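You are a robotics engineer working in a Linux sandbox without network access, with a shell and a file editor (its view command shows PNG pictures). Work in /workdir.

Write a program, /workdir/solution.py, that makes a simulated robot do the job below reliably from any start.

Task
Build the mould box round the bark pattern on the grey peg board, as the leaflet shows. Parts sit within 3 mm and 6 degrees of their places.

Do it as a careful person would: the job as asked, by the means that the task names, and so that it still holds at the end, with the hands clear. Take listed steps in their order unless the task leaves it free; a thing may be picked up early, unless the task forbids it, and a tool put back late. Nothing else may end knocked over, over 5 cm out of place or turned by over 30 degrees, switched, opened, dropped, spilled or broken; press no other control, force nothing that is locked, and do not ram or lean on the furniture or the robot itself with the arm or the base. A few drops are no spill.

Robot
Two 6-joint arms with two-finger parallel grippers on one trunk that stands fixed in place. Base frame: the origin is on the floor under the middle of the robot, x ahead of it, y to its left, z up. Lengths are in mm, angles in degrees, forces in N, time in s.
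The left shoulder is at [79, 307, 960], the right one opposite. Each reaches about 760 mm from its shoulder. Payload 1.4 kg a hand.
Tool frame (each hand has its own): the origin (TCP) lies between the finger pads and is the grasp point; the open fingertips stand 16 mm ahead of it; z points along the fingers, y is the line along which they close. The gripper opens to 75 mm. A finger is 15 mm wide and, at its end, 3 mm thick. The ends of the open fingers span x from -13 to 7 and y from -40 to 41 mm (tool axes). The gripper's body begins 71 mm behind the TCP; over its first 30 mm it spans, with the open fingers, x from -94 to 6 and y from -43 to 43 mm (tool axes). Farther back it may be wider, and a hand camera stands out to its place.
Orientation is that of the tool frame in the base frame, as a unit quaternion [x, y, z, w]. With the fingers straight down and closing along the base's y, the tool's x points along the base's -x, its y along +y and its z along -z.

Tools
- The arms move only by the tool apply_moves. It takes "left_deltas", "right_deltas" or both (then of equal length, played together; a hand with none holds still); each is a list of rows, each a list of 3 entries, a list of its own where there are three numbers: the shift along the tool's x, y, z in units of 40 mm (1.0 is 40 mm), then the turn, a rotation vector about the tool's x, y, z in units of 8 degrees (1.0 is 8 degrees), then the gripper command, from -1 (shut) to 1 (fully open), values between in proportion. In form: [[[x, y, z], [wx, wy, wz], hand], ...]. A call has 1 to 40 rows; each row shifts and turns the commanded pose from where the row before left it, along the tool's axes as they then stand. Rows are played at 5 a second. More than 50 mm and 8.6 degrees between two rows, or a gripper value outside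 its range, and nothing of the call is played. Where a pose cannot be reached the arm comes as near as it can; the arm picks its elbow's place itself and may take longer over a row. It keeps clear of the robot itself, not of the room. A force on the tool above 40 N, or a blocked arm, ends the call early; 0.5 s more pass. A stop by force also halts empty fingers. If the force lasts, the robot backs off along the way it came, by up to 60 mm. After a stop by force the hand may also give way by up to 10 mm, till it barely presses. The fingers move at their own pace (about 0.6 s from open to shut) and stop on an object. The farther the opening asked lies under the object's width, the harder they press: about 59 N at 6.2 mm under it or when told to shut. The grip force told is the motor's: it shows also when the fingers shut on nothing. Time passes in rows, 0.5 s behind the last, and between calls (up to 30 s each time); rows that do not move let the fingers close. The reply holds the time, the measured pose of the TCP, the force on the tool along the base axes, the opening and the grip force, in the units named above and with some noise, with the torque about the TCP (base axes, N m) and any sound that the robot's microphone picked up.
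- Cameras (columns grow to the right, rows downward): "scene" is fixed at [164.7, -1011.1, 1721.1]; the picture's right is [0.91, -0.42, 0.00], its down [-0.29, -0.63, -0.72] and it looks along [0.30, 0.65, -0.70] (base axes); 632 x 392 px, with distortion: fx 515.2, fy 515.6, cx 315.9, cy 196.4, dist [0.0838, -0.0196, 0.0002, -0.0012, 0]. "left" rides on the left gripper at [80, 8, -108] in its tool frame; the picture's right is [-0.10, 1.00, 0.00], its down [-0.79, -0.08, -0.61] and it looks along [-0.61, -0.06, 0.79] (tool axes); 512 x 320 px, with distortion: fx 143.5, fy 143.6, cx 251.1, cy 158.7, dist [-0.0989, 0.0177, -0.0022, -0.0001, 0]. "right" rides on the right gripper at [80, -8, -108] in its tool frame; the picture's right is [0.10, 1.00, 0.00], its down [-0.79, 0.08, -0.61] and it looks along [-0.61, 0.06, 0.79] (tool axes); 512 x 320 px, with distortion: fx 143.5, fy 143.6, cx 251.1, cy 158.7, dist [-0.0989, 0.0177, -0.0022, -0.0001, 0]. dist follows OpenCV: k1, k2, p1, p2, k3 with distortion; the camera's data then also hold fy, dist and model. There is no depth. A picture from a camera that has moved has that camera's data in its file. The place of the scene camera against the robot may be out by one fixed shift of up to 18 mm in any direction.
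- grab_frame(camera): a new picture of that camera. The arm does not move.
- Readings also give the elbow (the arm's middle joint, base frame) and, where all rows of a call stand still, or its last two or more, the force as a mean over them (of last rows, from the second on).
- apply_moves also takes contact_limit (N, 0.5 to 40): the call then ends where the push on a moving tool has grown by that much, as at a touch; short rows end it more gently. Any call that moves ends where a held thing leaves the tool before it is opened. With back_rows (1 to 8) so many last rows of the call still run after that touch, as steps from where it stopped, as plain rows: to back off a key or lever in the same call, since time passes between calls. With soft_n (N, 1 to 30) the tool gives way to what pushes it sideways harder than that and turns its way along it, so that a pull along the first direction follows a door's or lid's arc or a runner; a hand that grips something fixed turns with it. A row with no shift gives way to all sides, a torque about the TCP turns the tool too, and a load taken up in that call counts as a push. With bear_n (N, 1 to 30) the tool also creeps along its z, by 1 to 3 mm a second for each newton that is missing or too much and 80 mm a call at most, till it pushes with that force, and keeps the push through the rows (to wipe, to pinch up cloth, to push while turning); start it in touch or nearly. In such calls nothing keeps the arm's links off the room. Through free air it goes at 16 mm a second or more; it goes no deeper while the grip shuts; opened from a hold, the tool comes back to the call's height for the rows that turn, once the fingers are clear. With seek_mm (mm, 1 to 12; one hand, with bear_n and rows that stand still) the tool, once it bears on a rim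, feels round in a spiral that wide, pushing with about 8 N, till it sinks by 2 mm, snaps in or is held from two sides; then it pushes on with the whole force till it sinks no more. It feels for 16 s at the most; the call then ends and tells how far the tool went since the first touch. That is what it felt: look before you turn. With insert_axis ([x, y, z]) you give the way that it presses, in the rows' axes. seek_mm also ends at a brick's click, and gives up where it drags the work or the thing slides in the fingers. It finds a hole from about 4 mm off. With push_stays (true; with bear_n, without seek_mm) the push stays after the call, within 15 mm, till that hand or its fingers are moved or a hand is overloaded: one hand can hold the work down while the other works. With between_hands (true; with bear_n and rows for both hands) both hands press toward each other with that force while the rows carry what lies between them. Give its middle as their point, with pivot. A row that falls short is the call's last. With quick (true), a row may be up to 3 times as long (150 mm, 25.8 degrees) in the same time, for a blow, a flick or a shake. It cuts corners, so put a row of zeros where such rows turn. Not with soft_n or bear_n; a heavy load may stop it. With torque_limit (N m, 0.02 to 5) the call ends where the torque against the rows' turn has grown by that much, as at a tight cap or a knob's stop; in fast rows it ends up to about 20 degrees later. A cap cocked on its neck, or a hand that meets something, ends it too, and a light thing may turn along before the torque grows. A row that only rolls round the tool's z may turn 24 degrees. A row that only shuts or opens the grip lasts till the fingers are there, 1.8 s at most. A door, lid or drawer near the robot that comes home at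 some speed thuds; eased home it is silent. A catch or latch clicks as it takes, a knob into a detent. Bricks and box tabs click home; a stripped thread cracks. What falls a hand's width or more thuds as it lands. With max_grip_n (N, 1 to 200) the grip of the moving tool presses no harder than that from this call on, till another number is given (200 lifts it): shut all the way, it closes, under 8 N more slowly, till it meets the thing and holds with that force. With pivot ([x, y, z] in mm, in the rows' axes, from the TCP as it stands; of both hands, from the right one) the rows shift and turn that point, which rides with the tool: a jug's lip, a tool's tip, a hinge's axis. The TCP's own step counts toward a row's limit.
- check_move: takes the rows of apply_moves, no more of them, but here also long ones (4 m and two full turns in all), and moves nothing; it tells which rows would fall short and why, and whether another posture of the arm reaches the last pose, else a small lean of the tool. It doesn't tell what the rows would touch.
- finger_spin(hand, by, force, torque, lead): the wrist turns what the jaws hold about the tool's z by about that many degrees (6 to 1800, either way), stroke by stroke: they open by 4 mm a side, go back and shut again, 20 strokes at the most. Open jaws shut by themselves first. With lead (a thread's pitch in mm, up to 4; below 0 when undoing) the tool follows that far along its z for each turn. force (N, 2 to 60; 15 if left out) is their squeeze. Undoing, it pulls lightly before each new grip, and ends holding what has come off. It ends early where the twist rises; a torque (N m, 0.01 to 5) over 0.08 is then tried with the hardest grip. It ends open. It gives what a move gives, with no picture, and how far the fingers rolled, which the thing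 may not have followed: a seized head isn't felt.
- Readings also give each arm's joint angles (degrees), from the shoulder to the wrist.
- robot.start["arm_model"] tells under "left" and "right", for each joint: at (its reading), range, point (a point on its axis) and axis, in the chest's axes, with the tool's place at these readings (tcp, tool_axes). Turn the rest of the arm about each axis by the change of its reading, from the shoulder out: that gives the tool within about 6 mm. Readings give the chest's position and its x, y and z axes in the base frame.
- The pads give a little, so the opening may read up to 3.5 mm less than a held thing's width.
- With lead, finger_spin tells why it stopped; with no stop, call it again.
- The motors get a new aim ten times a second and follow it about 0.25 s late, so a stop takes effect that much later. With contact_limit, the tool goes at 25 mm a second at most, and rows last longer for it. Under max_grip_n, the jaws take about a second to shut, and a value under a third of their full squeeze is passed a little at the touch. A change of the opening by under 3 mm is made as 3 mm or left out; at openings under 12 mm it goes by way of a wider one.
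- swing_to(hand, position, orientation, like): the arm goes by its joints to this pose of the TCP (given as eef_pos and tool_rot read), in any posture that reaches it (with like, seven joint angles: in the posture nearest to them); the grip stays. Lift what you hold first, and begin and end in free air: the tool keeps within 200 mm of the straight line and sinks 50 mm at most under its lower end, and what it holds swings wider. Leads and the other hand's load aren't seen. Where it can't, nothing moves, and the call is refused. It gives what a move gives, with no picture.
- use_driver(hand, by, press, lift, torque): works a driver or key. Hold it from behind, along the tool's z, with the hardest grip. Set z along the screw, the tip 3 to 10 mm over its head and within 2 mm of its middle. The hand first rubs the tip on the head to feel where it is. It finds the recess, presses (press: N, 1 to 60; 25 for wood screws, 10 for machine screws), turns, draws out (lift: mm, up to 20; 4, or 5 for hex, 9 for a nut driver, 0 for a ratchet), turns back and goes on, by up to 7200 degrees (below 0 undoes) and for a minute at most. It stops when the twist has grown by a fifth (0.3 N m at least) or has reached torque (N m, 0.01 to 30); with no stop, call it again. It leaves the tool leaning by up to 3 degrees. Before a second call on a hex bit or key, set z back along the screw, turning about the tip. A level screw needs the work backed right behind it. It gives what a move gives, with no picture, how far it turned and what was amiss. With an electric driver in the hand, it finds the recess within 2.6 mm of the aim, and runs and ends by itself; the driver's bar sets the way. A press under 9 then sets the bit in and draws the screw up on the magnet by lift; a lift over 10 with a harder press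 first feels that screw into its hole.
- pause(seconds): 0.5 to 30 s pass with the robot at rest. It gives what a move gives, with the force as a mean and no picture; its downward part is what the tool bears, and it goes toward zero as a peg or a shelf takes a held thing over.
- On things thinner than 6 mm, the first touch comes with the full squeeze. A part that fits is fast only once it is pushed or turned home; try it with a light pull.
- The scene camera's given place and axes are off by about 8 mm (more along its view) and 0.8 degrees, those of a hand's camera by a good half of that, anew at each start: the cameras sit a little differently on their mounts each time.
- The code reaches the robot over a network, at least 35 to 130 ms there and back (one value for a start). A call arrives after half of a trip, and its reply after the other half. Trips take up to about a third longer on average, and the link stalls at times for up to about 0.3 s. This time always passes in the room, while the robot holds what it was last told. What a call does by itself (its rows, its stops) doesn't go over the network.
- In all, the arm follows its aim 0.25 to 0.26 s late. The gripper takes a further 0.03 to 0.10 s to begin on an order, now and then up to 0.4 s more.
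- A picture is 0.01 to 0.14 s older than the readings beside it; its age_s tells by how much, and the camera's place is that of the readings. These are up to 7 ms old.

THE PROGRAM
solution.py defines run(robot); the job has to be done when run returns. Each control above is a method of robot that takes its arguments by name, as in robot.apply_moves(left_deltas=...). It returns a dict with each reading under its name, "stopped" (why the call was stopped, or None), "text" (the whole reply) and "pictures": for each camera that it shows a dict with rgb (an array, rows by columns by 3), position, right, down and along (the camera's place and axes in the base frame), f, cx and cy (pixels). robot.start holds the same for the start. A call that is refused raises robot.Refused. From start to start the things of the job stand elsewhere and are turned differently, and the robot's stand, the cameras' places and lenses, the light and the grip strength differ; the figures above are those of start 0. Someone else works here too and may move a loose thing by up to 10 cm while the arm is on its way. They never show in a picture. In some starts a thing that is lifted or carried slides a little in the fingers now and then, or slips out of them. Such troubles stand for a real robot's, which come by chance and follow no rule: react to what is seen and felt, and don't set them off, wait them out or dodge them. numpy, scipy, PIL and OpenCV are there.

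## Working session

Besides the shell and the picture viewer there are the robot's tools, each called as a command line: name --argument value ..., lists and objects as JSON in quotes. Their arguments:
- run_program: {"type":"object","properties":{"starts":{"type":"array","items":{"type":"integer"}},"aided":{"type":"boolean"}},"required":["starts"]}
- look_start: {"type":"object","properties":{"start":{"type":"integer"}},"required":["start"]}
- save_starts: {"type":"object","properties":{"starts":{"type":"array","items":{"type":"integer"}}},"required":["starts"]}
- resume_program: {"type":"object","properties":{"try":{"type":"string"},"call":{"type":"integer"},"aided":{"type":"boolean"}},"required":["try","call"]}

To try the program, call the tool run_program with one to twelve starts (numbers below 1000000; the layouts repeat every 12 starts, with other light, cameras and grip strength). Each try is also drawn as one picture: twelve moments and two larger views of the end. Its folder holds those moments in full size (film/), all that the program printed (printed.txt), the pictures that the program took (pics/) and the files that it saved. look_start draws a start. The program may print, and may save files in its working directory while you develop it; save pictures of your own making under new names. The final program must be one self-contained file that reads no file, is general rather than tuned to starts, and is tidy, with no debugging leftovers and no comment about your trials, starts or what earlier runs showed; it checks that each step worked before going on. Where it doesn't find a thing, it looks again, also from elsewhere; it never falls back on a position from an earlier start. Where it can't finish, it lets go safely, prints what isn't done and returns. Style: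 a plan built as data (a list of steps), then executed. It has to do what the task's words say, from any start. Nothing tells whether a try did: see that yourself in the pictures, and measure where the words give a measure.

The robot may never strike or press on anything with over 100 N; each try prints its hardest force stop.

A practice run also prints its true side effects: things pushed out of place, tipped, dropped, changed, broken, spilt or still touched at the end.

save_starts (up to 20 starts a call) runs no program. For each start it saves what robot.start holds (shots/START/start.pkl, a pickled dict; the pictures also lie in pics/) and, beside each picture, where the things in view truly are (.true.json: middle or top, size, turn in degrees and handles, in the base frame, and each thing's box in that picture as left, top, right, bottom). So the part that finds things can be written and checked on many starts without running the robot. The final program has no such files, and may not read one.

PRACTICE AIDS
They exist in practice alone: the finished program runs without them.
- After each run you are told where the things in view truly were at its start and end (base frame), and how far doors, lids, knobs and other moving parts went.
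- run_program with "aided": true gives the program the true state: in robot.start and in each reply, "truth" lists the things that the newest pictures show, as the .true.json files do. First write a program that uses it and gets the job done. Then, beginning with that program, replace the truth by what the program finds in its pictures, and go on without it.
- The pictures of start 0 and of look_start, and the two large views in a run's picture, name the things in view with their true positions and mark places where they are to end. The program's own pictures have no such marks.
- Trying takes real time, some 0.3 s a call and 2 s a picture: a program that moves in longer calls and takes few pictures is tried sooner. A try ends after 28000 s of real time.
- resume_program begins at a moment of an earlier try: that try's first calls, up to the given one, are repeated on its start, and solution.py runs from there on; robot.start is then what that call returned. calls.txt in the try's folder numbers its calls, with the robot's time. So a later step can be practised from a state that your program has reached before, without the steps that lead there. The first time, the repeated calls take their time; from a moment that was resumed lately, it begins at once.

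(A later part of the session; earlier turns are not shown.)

```bash
cd /workdir && cat src/e_arm.py src/f_eyes.py
```

```text
# ------------------------------------------------------------------------------ arms

FULL_OPENING = 75.0
# The hand's corners and its camera, the room they need, and the front and top of the robot's trunk.
BULGES = np.array([[-94, -48, -71], [-94, 48, -71], [6, -48, -71], [6, 48, -71], [80, 0, -108]], float)
BULGE_ROOM, TRUNK_FRONT, TRUNK_TOP = np.array([15, 15, 15, 15, 32]), 168, 854


def grip_for(opening):
    return float(np.clip(2 * opening / FULL_OPENING - 1, -1, 1))


class Arm:
    """Moves the true tool, making up for the arm's errors and for the friction in its joints."""

    def __init__(self, robot, world, hand):
        self.robot, self.world, self.hand = robot, world, hand
        self.play, self.grip, self.load = np.array([PLAY, PLAY]), 1.0, None
        self.adrift, self.setbacks = False, []
        self.read(robot.start)
        self.command = self.joints

    def read(self, reply):
        hand, mirror = self.hand, -SIDE[self.hand]
        self.angles = a = list(reply[hand + "_joint angles"])
        direct = np.array([mirror * a[0], a[1], a[3], a[4], mirror * (a[5] - 90), mirror * a[6]])
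        tool = pose(reply[hand + "_eef_pos"], Rotation.from_quat(reply[hand + "_tool_rot"]).as_matrix())
        self.joints = direct + np.clip((inverse(hand, tool)[0] - direct) / 2, -0.05, 0.05)
        self.opening = reply[hand + "_gripper_width"]

    @property
    def lag(self):
        return self.command - self.joints

    @property
    def strained(self):
        """Whether something holds the arm back."""
        return (abs(self.lag) - PLAY).max() > 2

    @property
    def true_joints(self):
        return self.joints + self.world.joint_errors(self.hand, self.joints, self.lag)[0]

    @property
    def tool(self):
        return self.tool_at(self.true_joints)

    def tool_at(self, joints):
        return self.world.true_frames(self.hand, joints)[2]

    def solve(self, tools):
        return inverse(self.hand, inv(self.world.base(self.hand)) @ tools, self.world.loss(self.hand))

    def joints_for(self, tools):
        return self.solve(tools)[0]

    def margin(self, tools):
        """How far poses lie inside the arm's range, in mm of reach or degrees of a joint."""
        q, spare = self.solve(tools)
        offsets = self.world.offsets(self.hand)
        room = np.minimum(q - JOINT_LOW - np.maximum(offsets, 0), JOINT_HIGH + np.minimum(offsets, 0) - q)
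        bulges = tools[..., :3, :3] @ BULGES.T + tools[..., :3, 3:]
        clear = np.maximum(bulges[..., 0, :] - TRUNK_FRONT, bulges[..., 2, :] - TRUNK_TOP) - BULGE_ROOM
        return np.minimum(np.minimum(spare, clear.min(-1)), np.delete(room, 2, -1).min(-1))

    def setbacks_near(self, tools):
        """How often something went wrong with the tool about in these poses."""
        return sum((norm(tools[..., :3, 3] - T[:3, 3]) < 60) & ((tools[..., :3, :3] * T[:3, :3]).sum((-1, -2)) > 2.95)
                   for T in self.setbacks)

    def eased(self, T):
        """T, or the pose nearest to it that the arm reaches by leaning the tool outward."""
        across = np.cross(unit((T[:3, 3] - shoulder(self.hand)) * [1, 1, 0]), UP)
        for lean in range(0, 40, 2):
            tilted = pose(T[:3, 3], Rotation.from_rotvec(across * lean * DEG).as_matrix() @ T[:3, :3])
            if self.margin(tilted) > 3:
                return tilted
        raise Failure(f"the {self.hand} arm cannot get there")

    def send(self, commands, rest=0):
        """Plays commanded joint angles as rows, and then some rows that stand still."""
        rows, last, before = [], self.command, forward(self.hand, self.command)
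        for command in commands:
            command = np.clip(command, JOINT_LOW - 2, JOINT_HIGH + 2)
            step = untwist(inv(before) @ forward(self.hand, command))
            count = int(max(norm(step[:3]) / 45, norm(step[3:]) / 8)) + 1
            for q in np.linspace(last, command, count + 1)[1:]:
                after = forward(self.hand, q)
                step, before = untwist(inv(before) @ after), after
                rows.append((q, [list(step[:3] / 40), list(step[3:] / 8), self.grip]))
            last = command
        rows += [(last, [[0, 0, 0], [0, 0, 0], self.grip])] * rest
        for first in range(0, len(rows), 40):
            batch = rows[first:first + 40]
            try:
                reply = self.robot.apply_moves(**{self.hand + "_deltas": [row for _, row in batch]})
            except self.robot.Refused as refusal:
                raise Failure(f"a move of the {self.hand} arm was refused") from refusal
            self.read(reply)
            self.command = batch[-1][0]
            if reply["stopped"] or "out of reach" in reply["text"]:
                self.command, self.adrift = self.joints, True
                self.setbacks.append(self.tool)
                raise Failure(f"the {self.hand} arm {reply['stopped'] or 'fell short'}")

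    def follow(self, path, learn=True, rest=0):
        """Takes the true joints along a path; a joint that turns back first crosses its play."""
        start, now, lag, commands = self.joints, self.true_joints, self.lag, []
        for goal in path:
            way = np.sign(goal - now) * (abs(goal - now) > 0.05)
            play = np.where(way > 0, self.play[1], self.play[0])
            lag = np.where(way != 0, way * np.maximum(way * lag, 0.9 * play), lag)
            now = np.where(way != 0, goal, now)
            commands.append(now - self.world.joint_errors(self.hand, now, lag)[0] + lag)
        self.send(commands, rest)
        turned = (self.joints - start) * np.sign(self.lag) > 0.08
        for j in np.nonzero(turned & learn)[0]:
            side = int(self.lag[j] > 0)
            self.play[side, j] += 0.6 * (np.clip(abs(self.lag[j]), 0.3 * PLAY[j], 2.2 * PLAY[j]) - self.play[side, j])

    def line(self, goal, step=20.0, learn=True):
        """Moves the tool in a straight line."""
        start = self.tool
        change = untwist(inv(start) @ goal)
        count = int(max(norm(change[:3]) / step, norm(change[3:]) / 5)) + 1
        path = np.array([between(start, goal, k / count) for k in range(1, count + 1)])
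        if self.margin(goal) < 0:
            raise Failure(f"the {self.hand} arm cannot reach that far")
        self.follow(self.joints_for(path), learn)

    def settle(self, goal, point=(0, 0, 0), within=0.45, upward=0.25):
        """Trims the joints until a point of the tool stands over its place; last with the wrist alone."""
        for attempt in range(12):
            points, axes, tool, _ = self.world.true_frames(self.hand, self.true_joints)
            place = apply(tool, point)
            miss = np.r_[apply(goal, point) - place, untwist(pose(turn=goal[:3, :3] @ tool[:3, :3].T))[3:]]
            weights = np.array([1, 1, upward, 0.7, 0.7, 1.2])
            allowed = within + 0.06 * attempt
            if self.strained and norm(miss[:3]) > 6:
                self.setbacks.append(goal)
                raise Failure(f"the {self.hand} arm is held back")
            if norm(miss[:2]) < allowed and norm((miss * weights)[2:]) < 0.45 + allowed or self.strained:
                return
            J = np.c_[np.cross(axes, place - points) * DEG, axes].T * weights[:, None]
            for used in ([3, 4, 5], [0, 3, 4, 5], [1, 3, 4, 5], [0, 1, 3, 4, 5], list(range(6))):
                change = np.zeros(6)
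                change[used] = np.linalg.lstsq(J[:, used], miss * weights, rcond=None)[0]
                if norm(J @ change - miss * weights) < 0.3 + 0.05 * attempt:
                    break
            self.follow([self.true_joints + change], rest=1)

    def swing(self, goal, lowest=lambda tool: np.inf):
        """Moves by the joints, lifted wherever lowest(tool), the room under the hand, is negative."""
        start, end = self.true_joints, self.joints_for(goal)
        count = int(max(norm(goal[:3, 3] - self.tool[:3, 3]) / 36, abs(end - start).max() / 7)) + 1
        path = np.linspace(start, end, count + 1)[1:]
        for q in path[:-1]:
            tool = self.tool_at(q)
            lifted = raised(tool, max(0, -lowest(tool)))
            if self.margin(lifted) > 0:
                q[:] = self.joints_for(lifted)
        self.follow(path, learn=False)
        self.anchor()

    def anchor(self):
        """Gives the command anew as an absolute pose, since rows only add to it."""
        T = forward(self.hand, self.command)
        try:
            self.read(self.robot.swing_to(hand=self.hand, position=list(T[:3, 3]), like=self.angles,
                                          orientation=list(Rotation.from_matrix(T[:3, :3]).as_quat())))
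            self.adrift = False
        except self.robot.Refused:
            pass

    def relax(self):
        """Takes the strain out of the joints."""
        self.send([self.joints])

    def open_to(self, opening):
        self.grip = grip_for(opening)
        self.send([], rest=3)


# ------------------------------------------------------------------ following things

FAINT_FIT, GOOD_FIT, SURE_FIT, CLEAR_FIT = 0.36, 0.52, 0.58, 0.65
SLACKS = 3, 8, 18
PADS = np.array([[x, 0, z] for x, z in ((0, 0), (0, 8), (0, 14), (-12, 4), (6, 4))], float)
OWN_VIEW_DOUBT = np.diag(np.square([0.7, 0, 0.7, 0, 1.5, 0]))
TWIN_SPREAD = np.diag(np.square([0.2, 0.2, 0.2, 0.2, 0.2, 0.2]))
TABLE_GRID = np.stack(np.meshgrid(np.arange(370, 700, 9.0), np.arange(-480, 250, 9.0), [0.0]), -1).reshape(-1, 3)


def on_table(shift, turn):
    """A covariance, in the table's axes, for something that slides and turns on it."""
    return np.diag(np.square([shift, shift, 0.05, 0.03, 0.03, turn]))


def in_hand(shift, turn):
    """A covariance, in the tool's axes, for something that slides and turns between the pads."""
    return np.diag(np.square([shift, 0.1, shift, 0.15, turn, 0.15]))


def seen_from(T, covariance):
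    """A covariance given in some frame, in the frame T within it."""
    A = adjoint(inv(T))
    return A @ covariance @ A.T


def evidence(fits):
    return sum((fit.support - FAINT_FIT) * len(fit.points) ** 0.5 for fit in fits.values())


class Eyes:
    """Takes pictures and keeps the world model in step with them."""

    def __init__(self, robot, world, arms):
        self.robot, self.world, self.arms = robot, world, arms
        self.views, self.wood, self.finger_fits = [], {}, dict.fromkeys(SIDE, 0)

    def photograph(self, arms):
        """A view from each of these hands; the arms creep, so their readings are taken afresh."""
        reply = self.robot.pause(seconds=0.5)
        for arm in self.arms:
            arm.read(reply)
        views = [View(self.robot.grab_frame(camera=arm.hand)["pictures"][arm.hand], arm) for arm in arms]
        for view in self.views:
            view.tensors.clear()
        for view in views:
            self.prepare(view)
        self.views = self.views[:14] + self.views[14:][-30:] + views
        return views

    def prepare(self, view):
        """Masks the hands and balances the colours; the first views of the fingers also fix the camera's mount."""
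        world, arm = self.world, view.arm
        world.begin(view)
        view.mask_hand(world.mount(arm.hand))
        view.balance(self.table_colour(view))
        view.hands = [(world.relative(other, view)[0], hand_boxes(other.opening)) for other in self.arms if other is not arm]
        if self.finger_fits[arm.hand] < 12 and arm.load is None and arm.opening > 25:
            fit = fit_pose(Sight(view, [], np.ones_like(view.free)), fingers_shape(arm.opening),
                           world.relative(arm, view)[0], world.spread(arm, view))
            if fit and fit.support > SURE_FIT and world.absorb(arm, view, fit):
                self.finger_fits[arm.hand] += 1
                view.mask_hand(world.mount(arm.hand))

    def table_colour(self, view):
        uv, seen = view.shows(apply(self.world.relative(None, view)[0], TABLE_GRID))
        colours = view.rgb[uv[seen, 1].astype(int), uv[seen, 0].astype(int)].astype(float)
        r, g, b = colours.T
        colours = colours[(r > 1.05 * g) & (g > 1.12 * b) & (g > 0.74 * r)]
        if len(colours) > 100:
            light = colours.sum(1)
            self.wood[view.arm.hand] = np.median(colours[light >= np.percentile(light, 40)], 0)
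        return self.wood.get(view.arm.hand, np.percentile(view.rgb.reshape(-1, 3), 80, axis=0))

    def slack(self, thing, amount):
        """How a thing may have moved unseen, as a covariance in its own axes."""
        if thing.held:
            return seen_from(thing.local, in_hand(amount, min(amount, 12)))
        size = norm(thing.shape.high[:2] - thing.shape.low[:2])
        return seen_from(pose(turn=self.world.pose(thing)[:3, :3]), on_table(amount, min(amount, 12) * min(1.2, 70 / size)))

    def sight(self, view, group):
        return Sight(view, self.world.blockers(view, group), view.free_between if view.arm.load in group else None)

    def fits(self, views, thing, move=EYE, slack=0.0):
        """Fits of a thing after a move, in the views that show enough of it; with slack, of all that is seated on it too."""
        world = self.world
        group, shape = world.assembly(thing) if slack else ([thing], thing.shape)
        fits = {view: fit_pose(self.sight(view, group), shape, world.relative(thing, view)[0] @ move,
                               world.spread(thing, view) + self.slack(thing, min(slack, 1.5))) for view in views}
        return {view: fit for view, fit in fits.items() if fit and len(fit.points) >= 25}

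    def search(self, views, thing, slack):
        """Accounts (worth, slack, fits) of how a thing has moved unseen; in the fingers it mostly sinks."""
        world, rng, accounts = self.world, np.random.default_rng(0), []
        group, shape = world.assembly(thing)
        sunk = pose(-slack * world.pose(thing)[2, :3] * (thing.held and slack > 5))
        sights, poses = [self.sight(view, group) for view in views], [world.relative(thing, view)[0] @ sunk for view in views]
        spread = self.slack(thing, slack) + world.spread(thing, views[0])
        for _ in range(1 + slack // 5):
            move = search_pose(sights, shape, poses, spread, rng)[0]
            surprise = untwist(move) @ np.linalg.solve(spread, untwist(move))
            pinched = not thing.held or distance(PADS, thing.local @ sunk @ move, shape.boxes).min() < 3
            fits = self.fits(views, thing, sunk @ move, slack) if surprise < 14 and pinched else {}
            needed = GOOD_FIT if thing.held or slack < 10 else CLEAR_FIT
            if any(fit.support > needed and not thing.edge_on(view) for view, fit in fits.items()):
                accounts.append((evidence(fits) - 0.1 * surprise - 0.02 * slack, slack, fits))
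        return accounts

    def accept(self, thing, fits, slack=0.0):
        """Updates the world with the fits that are good enough; the holder's own view comes last and counts less."""
        world, before, telling = self.world, self.world.cover.copy(), {}
        world.loosen(thing, self.slack(thing, slack))
        for view, fit in sorted(fits.items(), key=lambda item: (item[0].arm is thing.parent, -item[1].support)):
            doubt = seen_from(thing.local, OWN_VIEW_DOUBT) * (view.arm is thing.parent)
            if not thing.edge_on(view):
                if fit.support > FAINT_FIT and world.absorb(thing, view, fit, doubt):
                    telling[view] = fit
            elif fit.support > GOOD_FIT and (telling or not slack):
                world.absorb(thing, view, fit, doubt)
        if slack and not telling:
            world.cover = before
        if telling and len(twins(thing.kind)) > 1:
            self.vote(thing, telling)
        return bool(telling)

    def vote(self, thing, fits):
        """Weighs a thing against its twins, and takes it for one of them once the views clearly say so.

        A view counts as far as both the share and the amount of the edges that it bears out agree.
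        """
        world, poses = self.world, twins(thing.kind)
        for view, fit in fits.items():
            sight = self.sight(view, [thing])
            others = [refine_pose(sight, thing.shape, fit.pose @ twin, fit.pose @ twin, TWIN_SPREAD) for twin in poses]
            if all(others):
                shares, amounts = np.array([(other.support, other.points.trust.sum()) for other in others]).T
                scores = np.array([shares * len(fit.points) ** 0.5, (shares - FAINT_FIT) * amounts / amounts.mean() ** 0.5, 0 * shares])
                lead = np.median(scores - scores[:, :1], 0) / (3 if view.arm is thing.parent else 1)
                thing.votes = np.maximum(thing.votes + lead, -8)
        if thing.votes.max() > 1:
            twin = poses[thing.votes.argmax()]
            spread = seen_from(twin, world.spread(thing, thing.parent) + self.slack(thing, 1))
            world.put(thing, world.pose(thing) @ twin, spread, thing.parent)
            thing.votes = np.zeros(len(poses))

    def track(self, views, thing, slacks=()):
        """True if the thing is seen about where it should be, False if not, None if the views cannot tell."""
        shape = thing.shape
        views = [view for view in views
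                 if norm(apply(self.world.relative(thing, view)[0], shape.middle)) < 400 + norm(shape.middle - shape.low)]
        first = self.fits(views, thing)
        telling = [fit for view, fit in first.items() if not thing.edge_on(view)]
        if not telling:
            self.accept(thing, first)
            return None
        plain = all(fit.support > GOOD_FIT for fit in telling)
        watched = thing.held and any(view.arm is not thing.parent for view in first)
        seen = plain and not watched and self.accept(thing, first)
        if not seen:
            accounts = [(max(evidence(first), 0) + 0.9, 0, first)]
            accounts += [account for slack in slacks[:2 if plain else 3] for account in self.search(views, thing, slack)]
            seen = any(self.accept(thing, fits, slack) for _, slack, fits in sorted(accounts, key=lambda item: -item[0]))
        thing.misses = 0 if seen else thing.misses + any(len(fit.points) >= 60 for fit in telling)
        return seen

    def look(self, arms, *focus):
        """Takes pictures and tells of each thing whether it shows; those in focus are also sought near by."""
        views, seen = self.photograph(arms), {}
        for thing in sorted(self.world.things, key=lambda thing: (thing.parent is not None, -norm(thing.shape.high - thing.shape.low))):
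            if thing.stands or thing.held:
                seen[thing] = self.track(views, thing, SLACKS if thing in focus else ())
                thing.lost = thing.misses >= 3 and thing.seat is None and not thing.held
        return seen

    def bare(self, points):
        """Where the pictures show the bare table."""
        wood, shown = np.zeros(len(points)), np.zeros(len(points))
        for view in self.views:
            camera = self.world.pose(view)
            local = apply(inv(camera), points)
            uv, seen = view.shows(local)
            seen &= norm(local) < 2 * (camera[2, 3] - self.world.table)
            light, blue, red = sample(view.colour, uv[None])[0].T
            wood += seen & (light > 0.62) & (abs(blue) < 0.1) & (abs(red) < 0.07)
            shown += seen
        return (wood >= 2) & (wood > 0.3 * shown)

    def table_end(self):
        """The y of the table's left edge."""
        grid = np.stack(np.meshgrid(np.arange(400, 780, 10.0), np.arange(150, 560, 4.0), [self.world.table]), -1)[:, :, 0]
        share = self.bare(grid.reshape(-1, 3)).reshape(grid.shape[:2]).mean(1)
        share[np.argmin(np.r_[share > 0.05, False]):] = 0
        return grid[np.argmax(np.cumsum(share - 0.4)), 0, 1] + 2
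```

```bash
cd /workdir && cat src/g_planning.py
```

```text
# -------------------------------------------------------------------------- planning

X, Y, Z = np.eye(3)


class Part:
    """How a kind of part is taken and seated.

    sites: (point, closing direction, width, how far the TCP stays back from the point, cost).
    turn: the least turn about z that leaves it fit for its seat; grasps of one family differ only by such turns.
    depth: how far it sinks into its seat.  play: how closely the seat holds it.
    sides: how it can be set down.  flip: the pose that is as good upside down, if there is one.
    """

    def __init__(self, sites, turn, depth, play, sides=SIDES, flip=None):
        self.depth, self.play, self.sides = depth, play, sides
        self.same = np.array([pose(turn=rz(angle)) @ T for T in [EYE, flip][:1 + (flip is not None)]
                              for angle in range(0, 360, turn)])
        grasps, families = [], {}
        for (point, closing, width, back, cost), side, angle in product(sites, (1, -1), range(0, 360, 5)):
            y = side * closing
            z = twist(np.r_[0, 0, 0, y * angle])[:3, :3] @ np.cross(y, X if y[2] else Z)
            grasp = pose(point - back * z, np.c_[np.cross(y, z), y, z])
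            family = min(map(tuple, np.rint(self.same @ grasp * 96.7).reshape(-1, 16).tolist()))
            grasps.append((grasp, width, cost, families.setdefault(family, len(grasps))))
        self.grasps, self.widths, self.costs, self.families = map(np.array, zip(*grasps))


def pin_part(head):
    sites = [((0, 0, z), rz(a)[:, 1], head, back, cost) for a in range(0, 180, 15)
             for z, back, cost in ((60, 3, 0), (61, 8, 0.4), (64, 8, 1.2), (60, 12, 1.6), (60, 15, 9), (60, 17, 12))]
    return Part(sites, 15, PIN_NECK, [1.2, 1.2, 1, 2, 2, 30], sides=SIDES[2:4])


def wall_part(faces, edges, flip=None):
    sites = [((x, 0, z), Y, 9, 0, abs(x) / 30 + abs(z - 34) / 12) for x, z in faces]
    sites += [((x, 0, 31), Z, 62, back, 3 + back / 10 + abs(x) / 30) for x in edges for back in (13.5, 16)]
    return Part(sites, 180, 66, [0.7, 0.4, 0.15, 0.5, 0.15, 0.5], flip=flip)


PARTS = {
    "pattern": Part([((0, 0, z), Y, 52, 16, z / 5 - 1) for z in (4.5, 6, 8)], 180, 8, [0.6, 0.6, 0.2, 0.3, 0.3, 1]),
    "post": Part([((0, 0, z), rz(angle)[:, 0], width, back, (abs(z - 36) + back) / 14 + 14 * (width > 30))
                  for angle, width in ((0, 30), (90, 30), (45, 41), (135, 42.5))
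                  for z, back in ((36, 0), (50, 0), (57, 0), (57, 6), (56, 11), (46, 6), (33, 6), (20, 6))],
                 360, 22, [0.35, 0.35, 0.15, 0.25, 0.25, 1.3]),
    "notched wall": wall_part([(0, 34), (0, 45), (0, 50), *product((-12, 12), (51,)), *product((-22, 22), (36, 53))], (-27, 27)),
    "long wall": wall_part(product((-30, 0, 30), (8, 15, 31, 47, 54)), (-25, 0, 25), pose([0, 0, 62], rx(180))),
    "bridge": Part([((x, 0, z), Y, 24, 10, abs(x) / 30 + z / 5 - 2) for x in (-50, -25, 0, 25, 50)
                    for z in (11, 13)], 180, 8, [1.2, 0.7, 0.3, 0.4, 0.2, 0.5]),
    "sprue pin": pin_part(21.5),
    "vent pin": pin_part(13.5),
}
PEG_HANDLES = Part([((x, y, 37), axis, 10, back, back / 8) for x, y in PEGS for axis in (X, Y) for back in (6, 9)], 360, 0, None)
ROOM_TO_TAKE, ROOM_TO_LEAVE, FOOT_RADIUS = 22, 14, 100
DETOUR, SETBACK = 5, 8
# The bench beside the table and the things on it: how far beyond the table's edge, and how much higher.
BENCH = np.array([[24, 140], [85, 220]])


def top_holds(rest, size):
    """Where the fingertips can stand on a part that rests so, to draw it along."""
    spans = np.where(size[:2] < size[:2].max(), 0.45, 0.32) * size[:2]
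    holds = Part([((0, 0, size[2] + 5.5), way, 1 / (abs(way[:2]) / spans).max(), 17, 0)
                  for way in (rz(angle)[:, 0] for angle in range(0, 180, 15))], 180, 0, None)
    holds.grasps = inv(rest) @ holds.grasps
    return holds


@cache
def hand_points(hand, opening):
    """Points on the hand in the tool's frame, and the room each of them needs."""
    fingers, opening = [], min(opening, FULL_OPENING)
    for z in (16, 11, 5, -2, -10, -20, -30, -42, -56, -70):
        thick = np.interp(-z, -FINGER_OUTER[:, 2], FINGER_OUTER[:, 1])
        for x, y in product(np.linspace(z - 20, 7, 3 + (20 - z) // 10), (0, thick)):
            fingers += [(x, side * (opening / 2 + y), z, 0 if z > -15 else 2) for side in (-1, 1)]
    body = np.r_[box_points([[-94, -48, -100], [6, 48, -71]], 14), box_points([[-74, -30, -200], [-14, 30, -100]], 20)]
    camera = apply(camera_mount(hand), [0, 0, -14])
    stalk = np.linspace(camera, [-14, 0, -140], 5)
    points = np.r_[fingers, np.c_[body, np.full(len(body), 7)], np.c_[stalk, [26, 14, 14, 14, 14]]]
    return points[:, :3], points[:, 3]


def arm_points(arm, joints):
    """Points on a whole arm, and the room each of them needs."""
    (_, upper, elbow, fore, wrist, _), _, tool = joint_frames(arm.hand, joints)
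    links = np.r_[np.linspace(upper, elbow, 7), np.linspace(elbow, fore, 7), [wrist]]
    points, needs = hand_points(arm.hand, FULL_OPENING)
    return np.r_[links, apply(tool, points)[::-3]], np.r_[np.full(len(links), 62), needs[::-3] + 8]


def posture_cost(arm, tools, rise):
    """How awkward tool poses are; endless where the arm cannot get there from the rise above."""
    above = tools.copy()
    above[..., 2, 3] += rise
    margin = np.minimum(arm.margin(tools), arm.margin(above))
    pitch = np.arctan2(-tools[..., 2, 0], -tools[..., 2, 2]) / DEG
    cost = np.where(pitch > 15, (pitch - 15) / 25, (15 - pitch) / 22) ** 2 + 12 / np.maximum(margin, 1)
    cost = cost + SETBACK * arm.setbacks_near(tools)
    return np.where((margin > 3) & (tools[..., 2, 2] < -0.4), cost, np.inf)


def displaced(T, shifts, turns):
    """T shifted in every direction on the table, and turned."""
    return [(shift, turn, pose(T[:3, 3] + shift * rz(way)[:, 0], rz(turn) @ T[:3, :3]))
            for shift, way, turn in product(shifts, range(0, 360, 15), turns) if shift or not way]


@dataclass
class Move:
    """One grasp of a thing by one arm, and the pose that it takes the thing to."""
    cost: float
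    thing: Thing = None
    arm: Arm = None
    grasp: np.ndarray = None
    width: float = None
    family: int = None
    target: np.ndarray = None
    seats: bool = False


NO_MOVE = Move(199)


def cheapest(moves):
    return min(moves + [NO_MOVE], key=lambda move: move.cost)


class Planner:
    """Chooses grasps; where no single one serves, the part is set down and taken anew."""

    def __init__(self, eyes):
        self.world, self.arms, self.bare = eyes.world, eyes.arms, eyes.bare
        self.table, self.table_end = self.world.table, eyes.table_end()
        self.standing = [(thing, self.world.pose(thing)) for thing in self.world.things if thing.stands]
        self.free_room = cache(self.free_room)

    def with_parts(self, kind_and_poses):
        """A planner for the time when these parts stand there too."""
        planner = copy(self)
        planner.standing = self.standing + [(Thing(kind, None), T) for kind, T in kind_and_poses]
        return planner

    def without(self, things):
        planner = copy(self)
        planner.standing = [item for item in self.standing if item[0] not in things]
        return planner

    def loose_parts(self):
        """The parts that could be set aside; the vent pin stands only in its block."""
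        return [thing for thing in self.world.of_kind(*PARTS) if thing.stands and thing.seat is None and thing.kind != "vent pin"]

    def crowding(self, move, T, spare):
        """The cost of the little room round the hand as it comes down on the thing at T."""
        tool = T @ move.grasp
        points, needs = hand_points(move.arm.hand, move.width + spare)
        tips = hand_points(move.arm.hand, move.width + 4)[0][points[:, 2] > 0]
        points = np.concatenate([apply(tool, points), apply(raised(tool, 22), points), apply(raised(tool, 1), tips)])
        needs = np.r_[needs, needs, np.zeros(len(tips))]
        height = points[:, 2] - needs - self.table
        beside = np.maximum(self.table_end + BENCH[:, :1] - points[:, 1] - needs / 2, height - BENCH[:, 1:])
        points, needs, room = points[height < 125], needs[height < 125], min(height.min() + 1, beside.min())
        for thing, place in [(move.thing, T)] + [item for item in self.standing if item[0] is not move.thing]:
            if room > 2 and len(points) and norm(place[:2, 3] - tool[:2, 3]) < 280:
                room = min(room, (distance(points, place, thing.shape.boxes) - needs).min() + 3 * (place is T))
        return np.inf if room < 2 else 5 / min(room, 10) - 0.5

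    def grasps(self, thing, T, rise, spare, most=None, part=None):
        """The grasps of a thing at T that an arm reaches with room to spare, the best first."""
        part, moves = part or PARTS.get(thing.kind, PEG_HANDLES), []
        tools = T @ part.grasps
        level = abs(tools[:, 2, 1]) < abs(tools[:, 2, 1]).min() + 0.15
        for arm in self.arms:
            costs = np.where(level, posture_cost(arm, tools, rise) + part.costs / 2, np.inf)
            fair = costs - SETBACK * arm.setbacks_near(tools) < 16
            moves += [Move(costs[g], thing, arm, part.grasps[g], part.widths[g], part.families[g])
                      for g in np.argsort(costs)[:most] if fair[g]]
        for move in moves:
            move.cost += self.crowding(move, T, spare)
        return sorted((move for move in moves if move.cost < np.inf), key=lambda move: move.cost)

    def takes(self, thing, most=None):
        return self.grasps(thing, self.world.pose(thing), 30, ROOM_TO_TAKE, most)

    def leaves(self, thing, seat, most=350):
        return self.grasps(thing, seat, PARTS[thing.kind].depth + 10, ROOM_TO_LEAVE, most)

    def route(self, takes, leaves, seat):
        """The best first move from these ways to take a thing to these ways to seat it."""
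        if not takes or not leaves:
            return NO_MOVE
        best = {(leave.arm, leave.family): leave for leave in reversed(leaves)}
        moves = [replace(take, cost=take.cost + leave.cost, target=seat @ leave.grasp @ inv(take.grasp), seats=True)
                 for take in takes if (leave := best.get((take.arm, take.family)))]
        if cheapest(moves).cost > takes[0].cost + leaves[0].cost + DETOUR + 3:
            moves += self.detours(takes, leaves)
        return cheapest(moves)

    def next_move(self, things, seats):
        """Pairs things of one kind with open seats, and begins with the pair that the others would hinder most."""
        takes, leaves = [self.takes(thing) for thing in things], [self.leaves(things[0], seat) for seat in seats]
        moves = [[self.route(take, leave, seat) for leave, seat in zip(leaves, seats)] for take in takes]
        ranked = []
        for t, s in zip(*linear_sum_assignment([[move.cost for move in row] for row in moves])):
            if moves[t][s] is not NO_MOVE:
                later = self.with_parts([(things[t].kind, seat) for seat in seats if seat is not seats[s]])
                before = takes[t][0].cost + leaves[s][0].cost
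                after = cheapest(later.takes(things[t], 350)).cost + cheapest(later.leaves(things[t], seats[s])).cost
                ranked.append((before - after + moves[t][s].cost / 10, moves[t][s]))
        return min(ranked + [(np.inf, NO_MOVE)], key=lambda item: item[0])[1]

    def onward(self, held, seats, may_seat):
        """Where a thing can go as it is now held: to one of the seats, or else to the table for a new grasp."""
        part, held = PARTS[held.thing.kind], replace(held, cost=0, grasp=inv(held.thing.local), seats=False)
        move = cheapest([replace(held, target=T, seats=True, cost=self.crowding(held, T, ROOM_TO_LEAVE)
                                 + posture_cost(held.arm, T @ held.grasp, part.depth + 10))
                         for seat in seats for T in seat @ part.same if may_seat])
        leaves = [leave for seat in seats for leave in self.leaves(held.thing, seat)]
        if move.cost > 16 and leaves:
            move = cheapest([move] + self.detours([held], leaves))
        if move is NO_MOVE:
            return self.put_aside([held], part.sides + (self.world.pose(held.thing)[:3, :3],), np.zeros((1, 3)))
        return move

    def put_aside(self, takes, sides, avoid):
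        """The easiest way to set a thing down on one of these sides, the earlier the better, and far from some points."""
        stages, room = zip(*(self.free_spots(takes[0].thing.shape, side, 3) for side in sides))
        places, (costs, take) = np.concatenate(stages), self.easiest(takes, stages)
        away = norm(places[:, None, :2, 3] - avoid[:, :2]).min(1)
        total = costs + np.concatenate([cost + 3 * k for k, cost in enumerate(room)]) + (150 / away) ** 3
        moves = [replace(take[k], target=places[k], cost=total[k]) for k in np.argsort(total)[:60]]
        return cheapest([replace(move, cost=move.cost + self.crowding(move, move.target, ROOM_TO_TAKE)) for move in moves])

    def clear_away(self, things, avoid):
        """The easiest move that takes one of the things, as it stands, away from some points."""
        return cheapest([self.put_aside(takes[:40], [self.world.pose(thing)[:3, :3]], avoid)
                         for thing in things if (takes := self.takes(thing))])

    def make_way(self, things, seats):
        """Sets aside a loose part that bars the way to the things or to their seats."""
        for thing in things:
            others = [other for other in self.loose_parts() if other is not thing]
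            free, ends = self.without(others), []
            for seat in seats:
                takes, leaves = free.takes(thing), free.leaves(thing, seat)
                if (move := free.route(takes, leaves, seat)) is not NO_MOVE:
                    ends = [(move, self.world.pose(thing), ROOM_TO_TAKE),
                            (move, move.target, ROOM_TO_LEAVE) if move.seats else (leaves[0], seat, ROOM_TO_LEAVE)]
                    break
            barring = [other for other in others
                       if any(self.without(set(others) - {other}).crowding(*end) == np.inf for end in ends)]
            hands = [apply(T @ move.grasp, BULGES) for move, T, _ in ends] + [T[None, :3, 3] for T in seats]
            if (move := self.clear_away(barring, np.concatenate(hands))) is not NO_MOVE:
                return move
        return NO_MOVE

    def detours(self, takes, leaves):
        """Good first moves by way of the table; a part that has fallen over may need three such stops."""
        thing = takes[0].thing
        part, standing = PARTS[thing.kind], upright(self.world.pose(thing))
        sides = part.sides[:1] if standing and upright(part.sides[0]) else part.sides
        stages, room = zip(*(self.free_spots(thing.shape, side, 2 if len(sides) == 1 else 4) for side in sides))
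        places, room = np.concatenate(stages), np.concatenate(room) + DETOUR
        best = {(leave.arm, leave.family): leave for leave in sorted(leaves, key=lambda leave: -leave.cost)}
        nexts = [replace(leave, thing=thing, grasp=part.grasps[leave.family]) for leave in best.values()]
        turns = [Move(part.costs[g] / 2, thing, arm, part.grasps[g], part.widths[g])
                 for arm in self.arms for g in np.unique(part.families)[::2]]
        onward, after = self.easiest(nexts, stages)
        for _ in range(0 if standing else 2):
            further = [replace(turn, cost=turn.cost + (self.stage_costs(turn, stages) + onward + room).min(initial=np.inf))
                       for turn in turns]
            onward, after = self.easiest(nexts + [move for move in further if move.cost < np.inf], stages)
        there, take = self.easiest(takes, stages)
        total, moves = there + onward + room, []
        for k in np.argsort(total)[:1500]:
            if len(moves) > 30 or total[k] == np.inf:
                break
            cost = total[k] + self.crowding(take[k], places[k], ROOM_TO_LEAVE) + self.crowding(after[k], places[k], ROOM_TO_TAKE)
            if cost < np.inf:
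                moves.append(replace(take[k], cost=cost, target=places[k]))
        return moves

    def stage_costs(self, move, stages):
        """What a move costs with its thing at each of the poses, which come in one group for each side."""
        points, needs = hand_points(move.arm.hand, move.width + ROOM_TO_TAKE)

        def costs(places):
            tool = places[0] @ move.grasp if len(places) else EYE
            if tool[2, 2] < -0.4 and abs(tool[2, 1]) < 0.15 and (apply(tool, points)[:, 2] - needs).min() > self.table + 1:
                return posture_cost(move.arm, places @ move.grasp, 35)
            return np.full(len(places), np.inf)

        return move.cost + np.concatenate([costs(places) for places in stages])

    def easiest(self, moves, stages):
        """For each of the poses: the least that one of the moves costs there, and that move."""
        least, chosen = np.inf, 0
        for k, move in enumerate(moves):
            costs = self.stage_costs(move, stages)
            least, chosen = np.minimum(least, costs), np.where(costs < least, k, chosen)
        return least, [moves[k] for k in chosen]

    def free_room(self):
        """A grid on the table, and the distance from each of its points to anything but bare table."""
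        grid = np.stack(np.meshgrid(np.arange(260, 640, 10.0), np.arange(-420, 260, 10.0), [self.table]), -1)[:, :, 0]
        points = grid.reshape(-1, 3)
        free = self.bare(points)
        for thing, T in self.standing:
            free &= np.min([distance(points + z * UP, T, thing.shape.boxes) for z in (8, 30)], 0) > 6
        return grid, 10 * cv2.distanceTransform(np.pad(free.reshape(grid.shape[:2]), 1).astype(np.uint8), cv2.DIST_L2, 5)

    def free_spots(self, shape, side, stride):
        """Poses on the table with room round a part on that side, and a cost for little room or a narrow stand."""
        grid, room = self.free_room()
        spots = grid[::stride, ::stride][room[1:-1:stride, 1:-1:stride] > 20]
        rest, size = shape.resting(side)
        places = np.reshape([pose(p, rz(yaw)) @ rest for p in spots for yaw in range(0, 360, 15)], (-1, 4, 4))
        body = np.einsum("kij,nj->kni", places[:, :2, :3], shape.skin[::3]) + places[:, None, :2, 3]
        cells = np.clip(np.rint((body - grid[0, 0, :2]) / 10).astype(int) + 1, 0, np.array(room.shape[::-1]) - 1)
        gap = room[cells[..., 1], cells[..., 0]].min(1)
        return places[gap > 15], 40 / gap[gap > 15] + size[2] / size[:2].min() / 6

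    def seat_grasps(self, board, wanted):
        """For each wanted seat: the tool poses, in the board's frame, that have room there, their costs and their rise."""
        planner, found, frame = copy(self), [], inv(self.world.pose(board))
        planner.standing = [item for item in self.standing if item[0] in self.world.assembly(board)[0]]
        for kind, seats in wanted:
            part, thing = PARTS[kind], Thing(kind, None)
            for seat in seats:
                tools = seat @ part.grasps
                usable = np.nonzero((tools[:, 2, 2] < -0.4) & (abs(tools[:, 2, 1]) < 0.15))[0]
                costs = [planner.crowding(Move(0, thing, self.arms[0], part.grasps[g], part.widths[g]), seat, ROOM_TO_LEAVE)
                         for g in usable]
                found.append((frame @ tools[usable], costs + part.costs[usable] / 2, part.depth + 10))
            planner = planner.with_parts([(kind, seat) for seat in seats])
        return found

    def swept(self, thing, target):
        """Points that a thing passes over as it is drawn to a target, and the things that stand there."""
        now, group = self.world.pose(thing), self.world.assembly(thing)[0]
        heights = apply(now, thing.shape.skin)[:, 2]
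        foot = thing.shape.skin[heights < heights.min() + 4]
        parts = np.linspace(0, 1, int(norm(target[:3, 3] - now[:3, 3]) / 25) + 4)[1:]
        points = np.concatenate([apply(between(now, target, part), foot) for part in parts])
        points[:, 2] = self.table + 8
        return points, [other for other, T in self.standing
                        if other not in group and distance(points, T, other.shape.boxes).min() < 6]

    def clearing(self, thing, target):
        """The cost of clearing the way for a thing that is drawn to a target."""
        points, barring = self.swept(thing, target)
        if set(barring) - set(self.loose_parts()) or points[:, 1].max() > self.table_end + 10:
            return np.inf
        points = points[np.min([distance(points, T, other.shape.boxes) for other, T in self.standing], 0) > 22]
        return np.inf if len(points) and self.bare(points - 8 * UP).mean() < 0.8 else 2.5 * len(barring)

    def berth(self, board, wanted):
        """Where the board should stand for the hands to reach its seats: where it is, or within 42 mm and 26 degrees."""
        now, grasps = self.world.pose(board), self.seat_grasps(board, wanted)

        def hardest(T):
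            return max([min((posture_cost(arm, T @ tools, rise) + costs).min() for arm in self.arms)
                        for tools, costs, rise in grasps], default=0)

        if hardest(now) < 5.5:
            return now
        options = [(hardest(T) + shift / 35 + abs(turn) / 16, T)
                   for shift, turn, T in displaced(now, (0, 22, 33, 42), (-26, -20, -13, 0, 13, 20, 26))]
        best, berth = 22, now
        for cost, T in sorted(options, key=lambda option: option[0]):
            if cost < best and (cost := cost + self.clearing(board, T)) < best:
                best, berth = cost, T
        return berth

    def slide(self, thing):
        """Draws a flat part that no hand can take, by the fingertips on its top, to where one can."""
        now, best = self.world.pose(thing), NO_MOVE
        rest, size = thing.shape.resting(side_up(now))
        if size[2] > 1.3 * size[:2].min() or (now @ inv(rest))[2, 3] > self.table + 6 or self.takes(thing):
            return NO_MOVE
        holds = self.grasps(thing, now, 30, 0, part=top_holds(rest, size))[:80]
        for shift, turn, T in displaced(now, range(30, 260, 30), (0, -20, 20)) if holds else ():
            effort = shift / 50 + abs(turn) / 20
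            if effort + holds[0].cost < best.cost and self.clearing(thing, T) == 0:
                effort += cheapest(self.grasps(thing, T, 30, ROOM_TO_TAKE + 10, most=10)).cost
                moves = [replace(hold, target=T, cost=effort + hold.cost + posture_cost(hold.arm, T @ hold.grasp, 30)) for hold in holds]
                best = cheapest([best] + [replace(move, cost=move.cost + self.crowding(move, T, 0)) for move in moves if move.cost < best.cost])
        return best

    def handle(self, board, berth):
        """The grasp of a peg by which the board follows most readily to its berth."""
        now = self.world.pose(board)
        (*shift, _, _, _, turn), moves = untwist(inv(now) @ berth), []
        for move in self.takes(board):
            x, y = move.grasp[:2, 3]
            lever = (FOOT_RADIUS ** 2 * turn * DEG - x * shift[1] + y * shift[0]) / norm([*shift, FOOT_RADIUS * turn * DEG])
            moves.append(replace(move, target=berth, cost=move.cost + abs(lever) / 12 + posture_cost(move.arm, berth @ move.grasp, 30)))
        return cheapest(moves)
```

```bash
cd /workdir && cat src/h_finding.py src/i_traffic.py
```

```text
# -------------------------------------------------------------------- finding things

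CELL = 2.5
MAP = np.stack(np.meshgrid(np.arange(190, 840, CELL), np.arange(-640, 440, CELL), [0.0]), -1)[:, :, 0]
FIRST_SPREAD = np.diag(np.square([8, 8, 10, 3, 3, 3]))
SEARCH_SPREAD = np.diag(np.square([3, 3, 0.7, 0.4, 0.4, 4]))
FALLEN_SPREAD = np.diag(np.square([5, 5, 4, 6, 6, 6]))
VIEW_SPREAD = np.diag(np.square([0.8, 0.8, 0.8, 0.5, 0.5, 0.5]))


def outline_matches(layers, length, width):
    """Where a rectangle suits the colour and edge layers of a map: scores and poses, the best first."""
    reach = int((np.hypot(length, width) / 2 + 12) / CELL)
    grid = np.stack(np.meshgrid(*[np.arange(-reach, reach + 1) * CELL] * 2), -1)
    yaws, scores = np.arange(0, 90 if length == width else 180, 4 if length > 60 else 10), []
    for yaw in yaws:
        beyond = abs(grid @ rz(yaw)[:2, :2]) - [length / 2, width / 2]
        outside = beyond.max(-1)
        inside, ring, rim = (m / m.sum() for m in (outside < 0, abs(outside - 7) < 3, np.exp(-(outside / 2) ** 2)))
        rim *= np.sign(beyond[..., 0] - beyond[..., 1])
        kernels = inside - ring / 2, 2 * rim * np.cos(2 * yaw * DEG), 2 * rim * np.sin(2 * yaw * DEG)
        scores.append(sum(cv2.filter2D(layer, -1, kernel.astype(np.float32), borderType=cv2.BORDER_CONSTANT)
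                          for layer, kernel in zip(layers, kernels)))
    best, yaw = np.max(scores, 0), yaws[np.argmax(scores, 0)]
    peaks = np.argwhere((best == cv2.dilate(best, np.ones((13, 13)))) & (best > 0.2))
    return sorted(((best[i, j], pose(MAP[i, j], rz(yaw[i, j]))) for i, j in peaks), key=lambda match: -match[0])


@dataclass
class Candidate:
    """A pose for a lost thing, and how well its outline and its edges suit the views."""
    score: float
    merit: float
    pose: np.ndarray

    @property
    def rank(self):
        return min(self.score, 1.2) + 2 * self.merit


class Finder:
    """Finds things anywhere on the table by the colour and outline of their upper face, then by all their edges."""

    def __init__(self, eyes):
        self.eyes, self.world = eyes, eyes.world

    def closeness(self, view, points, mask=None):
        """The pixels of points in a view, and how much the view is worth for them."""
        camera = self.world.pose(view)
        local = apply(inv(camera), points)
        uv, seen = view.shows(local, mask)
        away = norm(local)
        steep = np.clip((camera[2, 3] - points[..., 2]) / away - 0.3, 0, 1)
        return uv, seen * steep * (250 / away) ** 2

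    def unhidden(self, view, thing, height):
        """The pixels in which no other known thing hides a level plane."""
        mask, camera = view.free.astype(np.uint8), self.world.pose(view)
        for place, boxes in self.world.blockers(view, [thing]):
            for limits in boxes:
                corners = apply(camera @ place, list(product(*limits.T)))
                local = apply(inv(camera), np.maximum(corners, [-np.inf, -np.inf, height]))
                if corners[:, 2].max() > height - 3 and local[:, 2].min() > 20:
                    cv2.fillConvexPoly(mask, cv2.convexHull(np.rint(view.project(local)).astype(np.int32)), 0)
        return mask > 0

    def overhead(self, views, thing, height):
        """The views laid onto a level plane: how the colour matches, and the edges' doubled directions."""
        layers, total = 0, 0.08
        for view in views:
            uv, worth = self.closeness(view, MAP + height * UP, self.unhidden(view, thing, height))
            colour = sample(view.colour, uv)
            down, across = np.gradient(blur(colour, 0.7), axis=(0, 1))
            size = np.sqrt((across ** 2 + down ** 2).sum(-1))
            edge = ((across + 1j * down) ** 2).sum(-1) / (size * (size + 0.05) + 1e-9)
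            layers, total = layers + worth * np.array([LOOKS[thing.kind].match(colour), edge.real, edge.imag]), total + worth
        return (layers / total).astype(np.float32)

    def calibrate(self, views, board):
        """Finds the board in each of an arm's views alone, however wrong the arm's model still is, and learns from it."""
        world, (length, width, height) = self.world, rests(board.kind)[0][0]
        matches = [(score, view, inv(world.pose(view)) @ raised(T, world.table)) for view in views
                   for score, T in outline_matches(self.overhead([view], board, world.table + height), length, width)[:1]]
        locked = False
        for score, view, guess in sorted(matches, key=lambda match: -match[0]):
            if (world.relative(board, view)[0].T @ guess)[0, 0] < 0:
                guess = guess @ pose(turn=rz(180))
            fit = score > 0.85 and fit_pose(Sight(view, []), board.shape, guess, FIRST_SPREAD)
            if fit and fit.support > SURE_FIT:
                world.begin(view)
                if (board.lost or not world.absorb(board, view, fit)) and not locked:
                    T = world.pose(view) @ fit.pose
                    world.put(board, pose([*T[:2, 3], world.table], rz(heading(T[:3, 0]))), on_table(60, 20))
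                    board.lost = not world.absorb(board, view, fit)
                locked = not board.lost
        return locked

    def try_poses(self, views, thing, poses, spread):
        """Fits a thing about poses that fill the same room, in the best views; gives the best merit and its pose."""
        world, (group, shape) = self.world, self.world.assembly(thing)
        worth = [self.closeness(view, apply(poses[0], shape.corners))[1].mean() for view in views]
        views = [views[k] for k in np.argsort(worth)[:-5:-1] if worth[k] > 0.02]
        sights = [Sight(view, world.blockers(view, group)) for view in views]
        frames = [inv(world.pose(view)) for view in views]

        def rated(T):
            fits = [refine_pose(sight, shape, frame @ T, frame @ T, VIEW_SPREAD) for sight, frame in zip(sights, frames)]
            counts = np.sqrt([len(fit.points) for fit in fits if fit])
            return counts @ [fit.support for fit in fits if fit] / (counts.sum() + 2) + 0.015 * upright(T), T

        def searched(T, scale):
            within = scale ** 2 * seen_from(pose(-T[:3, :3] @ shape.middle, T[:3, :3]), spread)
            return T @ search_pose(sights, shape, [frame @ T for frame in frames], within, np.random.default_rng(0))[0]

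        move = searched(poses[0], 1) @ inv(poses[0])
        first = sorted((rated(move @ T) for T in poses), key=lambda item: -item[0])[:4]
        return max((rated(searched(T, 0.4)) for _, T in first), key=lambda item: item[0])

    def taken(self, thing, T):
        """Whether another thing is known to be where this one would be."""
        core = apply(T, (thing.shape.skin + thing.shape.middle) / 2)
        return any(np.mean(distance(core, self.world.pose(other), other.shape.boxes) < 2) > 0.35
                   for other in self.world.things if other.stands)

    def on_the_table(self, thing, T):
        """Whether the table or other things are all round a pose, as they are not round a picture on the leaflet."""
        ring = np.c_[circle(norm(thing.shape.high - thing.shape.low) + 10, *apply(T, thing.shape.middle)[:2]),
                     np.full(16, self.world.table)]
        known = [distance(ring + 8 * UP, self.world.pose(other), other.shape.boxes) < 8 for other in self.world.things if other.stands]
        return np.any(known + [self.eyes.bare(ring)], 0).mean() > 0.4

    def candidates(self, views, thing, size, poses, lift, spread, most):
        """Fits a thing wherever its upper face seems to show, when it rests in one of the poses on a level plane."""
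        floor, former, found = self.world.table + lift, self.world.pose(thing), []
        for score, T in outline_matches(self.overhead(views, thing, floor + size[2]), *size[:2]):
            T = raised(T, floor) @ pose(turn=rz(180 * (T[:3, 0] @ former[:3, 0] < 0)))
            if score > 0.5 and len(found) < most and not self.taken(thing, T @ poses[0]):
                found.append(Candidate(score, *self.try_poses(views, thing, T @ poses, spread)))
        return found

    def find(self, views, kind, hints=(), fallen=False):
        """Places the lost things of a kind that the views show: at a hint, as they usually stand, or else fallen."""
        lost = [thing for thing in self.world.of_kind(kind) if thing.lost]
        if not lost:
            return
        thing, (size, poses), most = lost[0], rests(kind)[0], len(lost) + 3
        found = [Candidate(0.9, *self.try_poses(views, thing, T @ twins(kind), SEARCH_SPREAD))
                 for T in hints if not self.taken(thing, T)]
        found += self.candidates(views, thing, size, list(filter(upright, poses)), LOOKS[kind].holder, SEARCH_SPREAD, most)
        if fallen and kind in PARTS and sum(candidate.merit > CLEAR_FIT for candidate in found) < len(lost):
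            for (size, poses), lift in product(rests(kind), (0, 20)):
                found += self.candidates(views, thing, size, poses, lift, FALLEN_SPREAD, most - 1)
        for candidate in sorted(found, key=lambda candidate: -candidate.rank):
            if lost and candidate.merit > 0.38 and candidate.rank > 1.65 and not self.taken(thing, candidate.pose):
                if self.on_the_table(thing, candidate.pose):
                    self.adopt(views, lost.pop(0), candidate.pose)

    def adopt(self, views, thing, T):
        """Puts a thing at a pose, level and on the table if it nearly is, and refines that in all the views."""
        world, shape = self.world, thing.shape
        if "pin" in thing.kind and thing.kind in PARTS:
            T = T @ pose(turn=rz(heading(T[2, :3])))
        rest, spread = shape.resting(side_up(T))[0], [2, 2, 3, 3, 3, 3]
        if angle_between(rest[2, :3], T[2, :3]) < 4 + shape.slope * (not upright(T)):
            foot = T @ inv(rest)
            lift = foot[2, 3] - world.table
            on_top = lift > 4 + 4 * (thing.kind not in PARTS) or upright(T) and LOOKS[thing.kind].holder
            T = pose(foot[:3, 3] - lift * UP * (not on_top), rz(heading(foot[:3, 0]))) @ rest
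            spread = [2, 2, 3, 1, 1, 2] if on_top else [2, 2, 0.4, 0.3, 0.3, 2]
        world.put(thing, T, seen_from(pose(-T[:3, :3] @ shape.middle, T[:3, :3]), np.diag(np.square(spread))))
        thing.votes = np.zeros(len(twins(thing.kind)))
        self.refine(views, thing)

    def refine(self, views, thing):
        for view in views:
            self.world.begin(view)
            self.eyes.track([view], thing)
        thing.misses = 0


# ---------------------------------------------------------------------- moving about

PARK = {"right": pose([250, -400, 1030], downward(0, 15)), "left": pose([260, 340, 1030], downward(0, 15))}
OPEN_AIR = np.array([[170, -540, 0], [630, 300, 1300]])
WATCH_POSES = np.array([pose([x, y, 0], downward(yaw, pitch)) for x, y, yaw, pitch
                        in product(range(210, 561, 35), range(-460, 261, 35), range(-150, 151, 25), (0, 25))])


class Traffic:
    """Keeps the arms above the things and out of each other's way: one works, the other is parked or watches."""

    def __init__(self, eyes):
        self.eyes, self.world, self.arms = eyes, eyes.world, eyes.arms
        self.worker = self.watcher = None

    @property
    def on_duty(self):
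        return [arm for arm in (self.worker, self.watcher) if arm]

    def headroom(self, arm):
        """A function of the tool's pose: how far the hand and its load are above everything else."""
        world = self.world
        top = max([apply(world.pose(thing), thing.shape.corners)[:, 2].max() for thing in world.things if thing.stands]
                  + [world.table + 75])
        points, needs = hand_points(arm.hand, FULL_OPENING)
        if arm.load:
            points, needs = np.r_[points, apply(arm.load.local, arm.load.shape.corners)], np.r_[needs, np.full(8, 10)]
        return lambda tool: (apply(tool, points)[:, 2] - needs).min() - top - 22

    def rise(self, arm):
        missing = -self.headroom(arm)(arm.tool)
        if missing > 4:
            arm.line(arm.eased(raised(arm.tool, missing)))

    def park(self, arm):
        self.rise(arm)
        arm.swing(PARK[arm.hand], self.headroom(arm))

    def clear_for(self, arm):
        """Parks whichever arm would be in this one's way."""
        if self.watcher:
            self.park(self.watcher)
            self.watcher = None
        if self.worker not in (None, arm):
            self.park(self.worker)
        self.worker = arm

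    def travel(self, arm, goal):
        """Brings the hand over the goal, above everything."""
        self.clear_for(arm)
        self.rise(arm)
        room = self.headroom(arm)
        arm.swing(arm.eased(raised(goal, max(0, -room(goal)))), room)

    def watch(self, tools):
        """Brings the other hand to where it sees the worker's load from the side, clear of these poses of the worker."""
        worker, world = self.worker, self.world
        arm = next(arm for arm in self.arms if arm is not worker)
        room, load = self.headroom(arm), apply(tools[0] @ worker.load.local, worker.load.shape.corners)
        poses = WATCH_POSES[norm(WATCH_POSES[:, :2, 3] - load.mean(0)[:2]) < 330]
        poses[:, 2, 3] = -min(room(T) for T in WATCH_POSES[:2])
        poses = poses[(arm.margin(poses) > 6) & (arm.setbacks_near(poses) == 0)]
        cameras = poses @ world.mount(arm.hand)
        rays = load - cameras[:, None, :3, 3]
        shown = next(view for view in self.eyes.views if view.arm is arm).shows(rays @ cameras[:, :3, :3])[1].mean(1)
        side_on = np.minimum(abs(unit(rays.mean(1)) @ tools[0][:3, 1]), 0.8)
        worth = shown ** 2 * side_on * (250 / np.maximum(norm(rays.mean(1)), 200)) ** 2
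        others, keep = map(np.concatenate, zip(*(arm_points(worker, worker.joints_for(T)) for T in tools + [worker.tool])))

        def is_clear(joints):
            points, needs = arm_points(arm, joints)
            return (norm(points[:, None] - others) - needs[:, None] - keep).min() > 30

        for T in poses[np.argsort(-worth)[:np.sum(worth > 0.08)]]:
            hand = apply(T, hand_points(arm.hand, FULL_OPENING)[0])
            if ((hand > OPEN_AIR[0]) & (hand < OPEN_AIR[1])).all() and all(map(is_clear, np.linspace(arm.joints_for(T), arm.joints, 7))):
                self.watcher, arm.grip = arm, 1.0
                arm.swing(T, room)
                return
```

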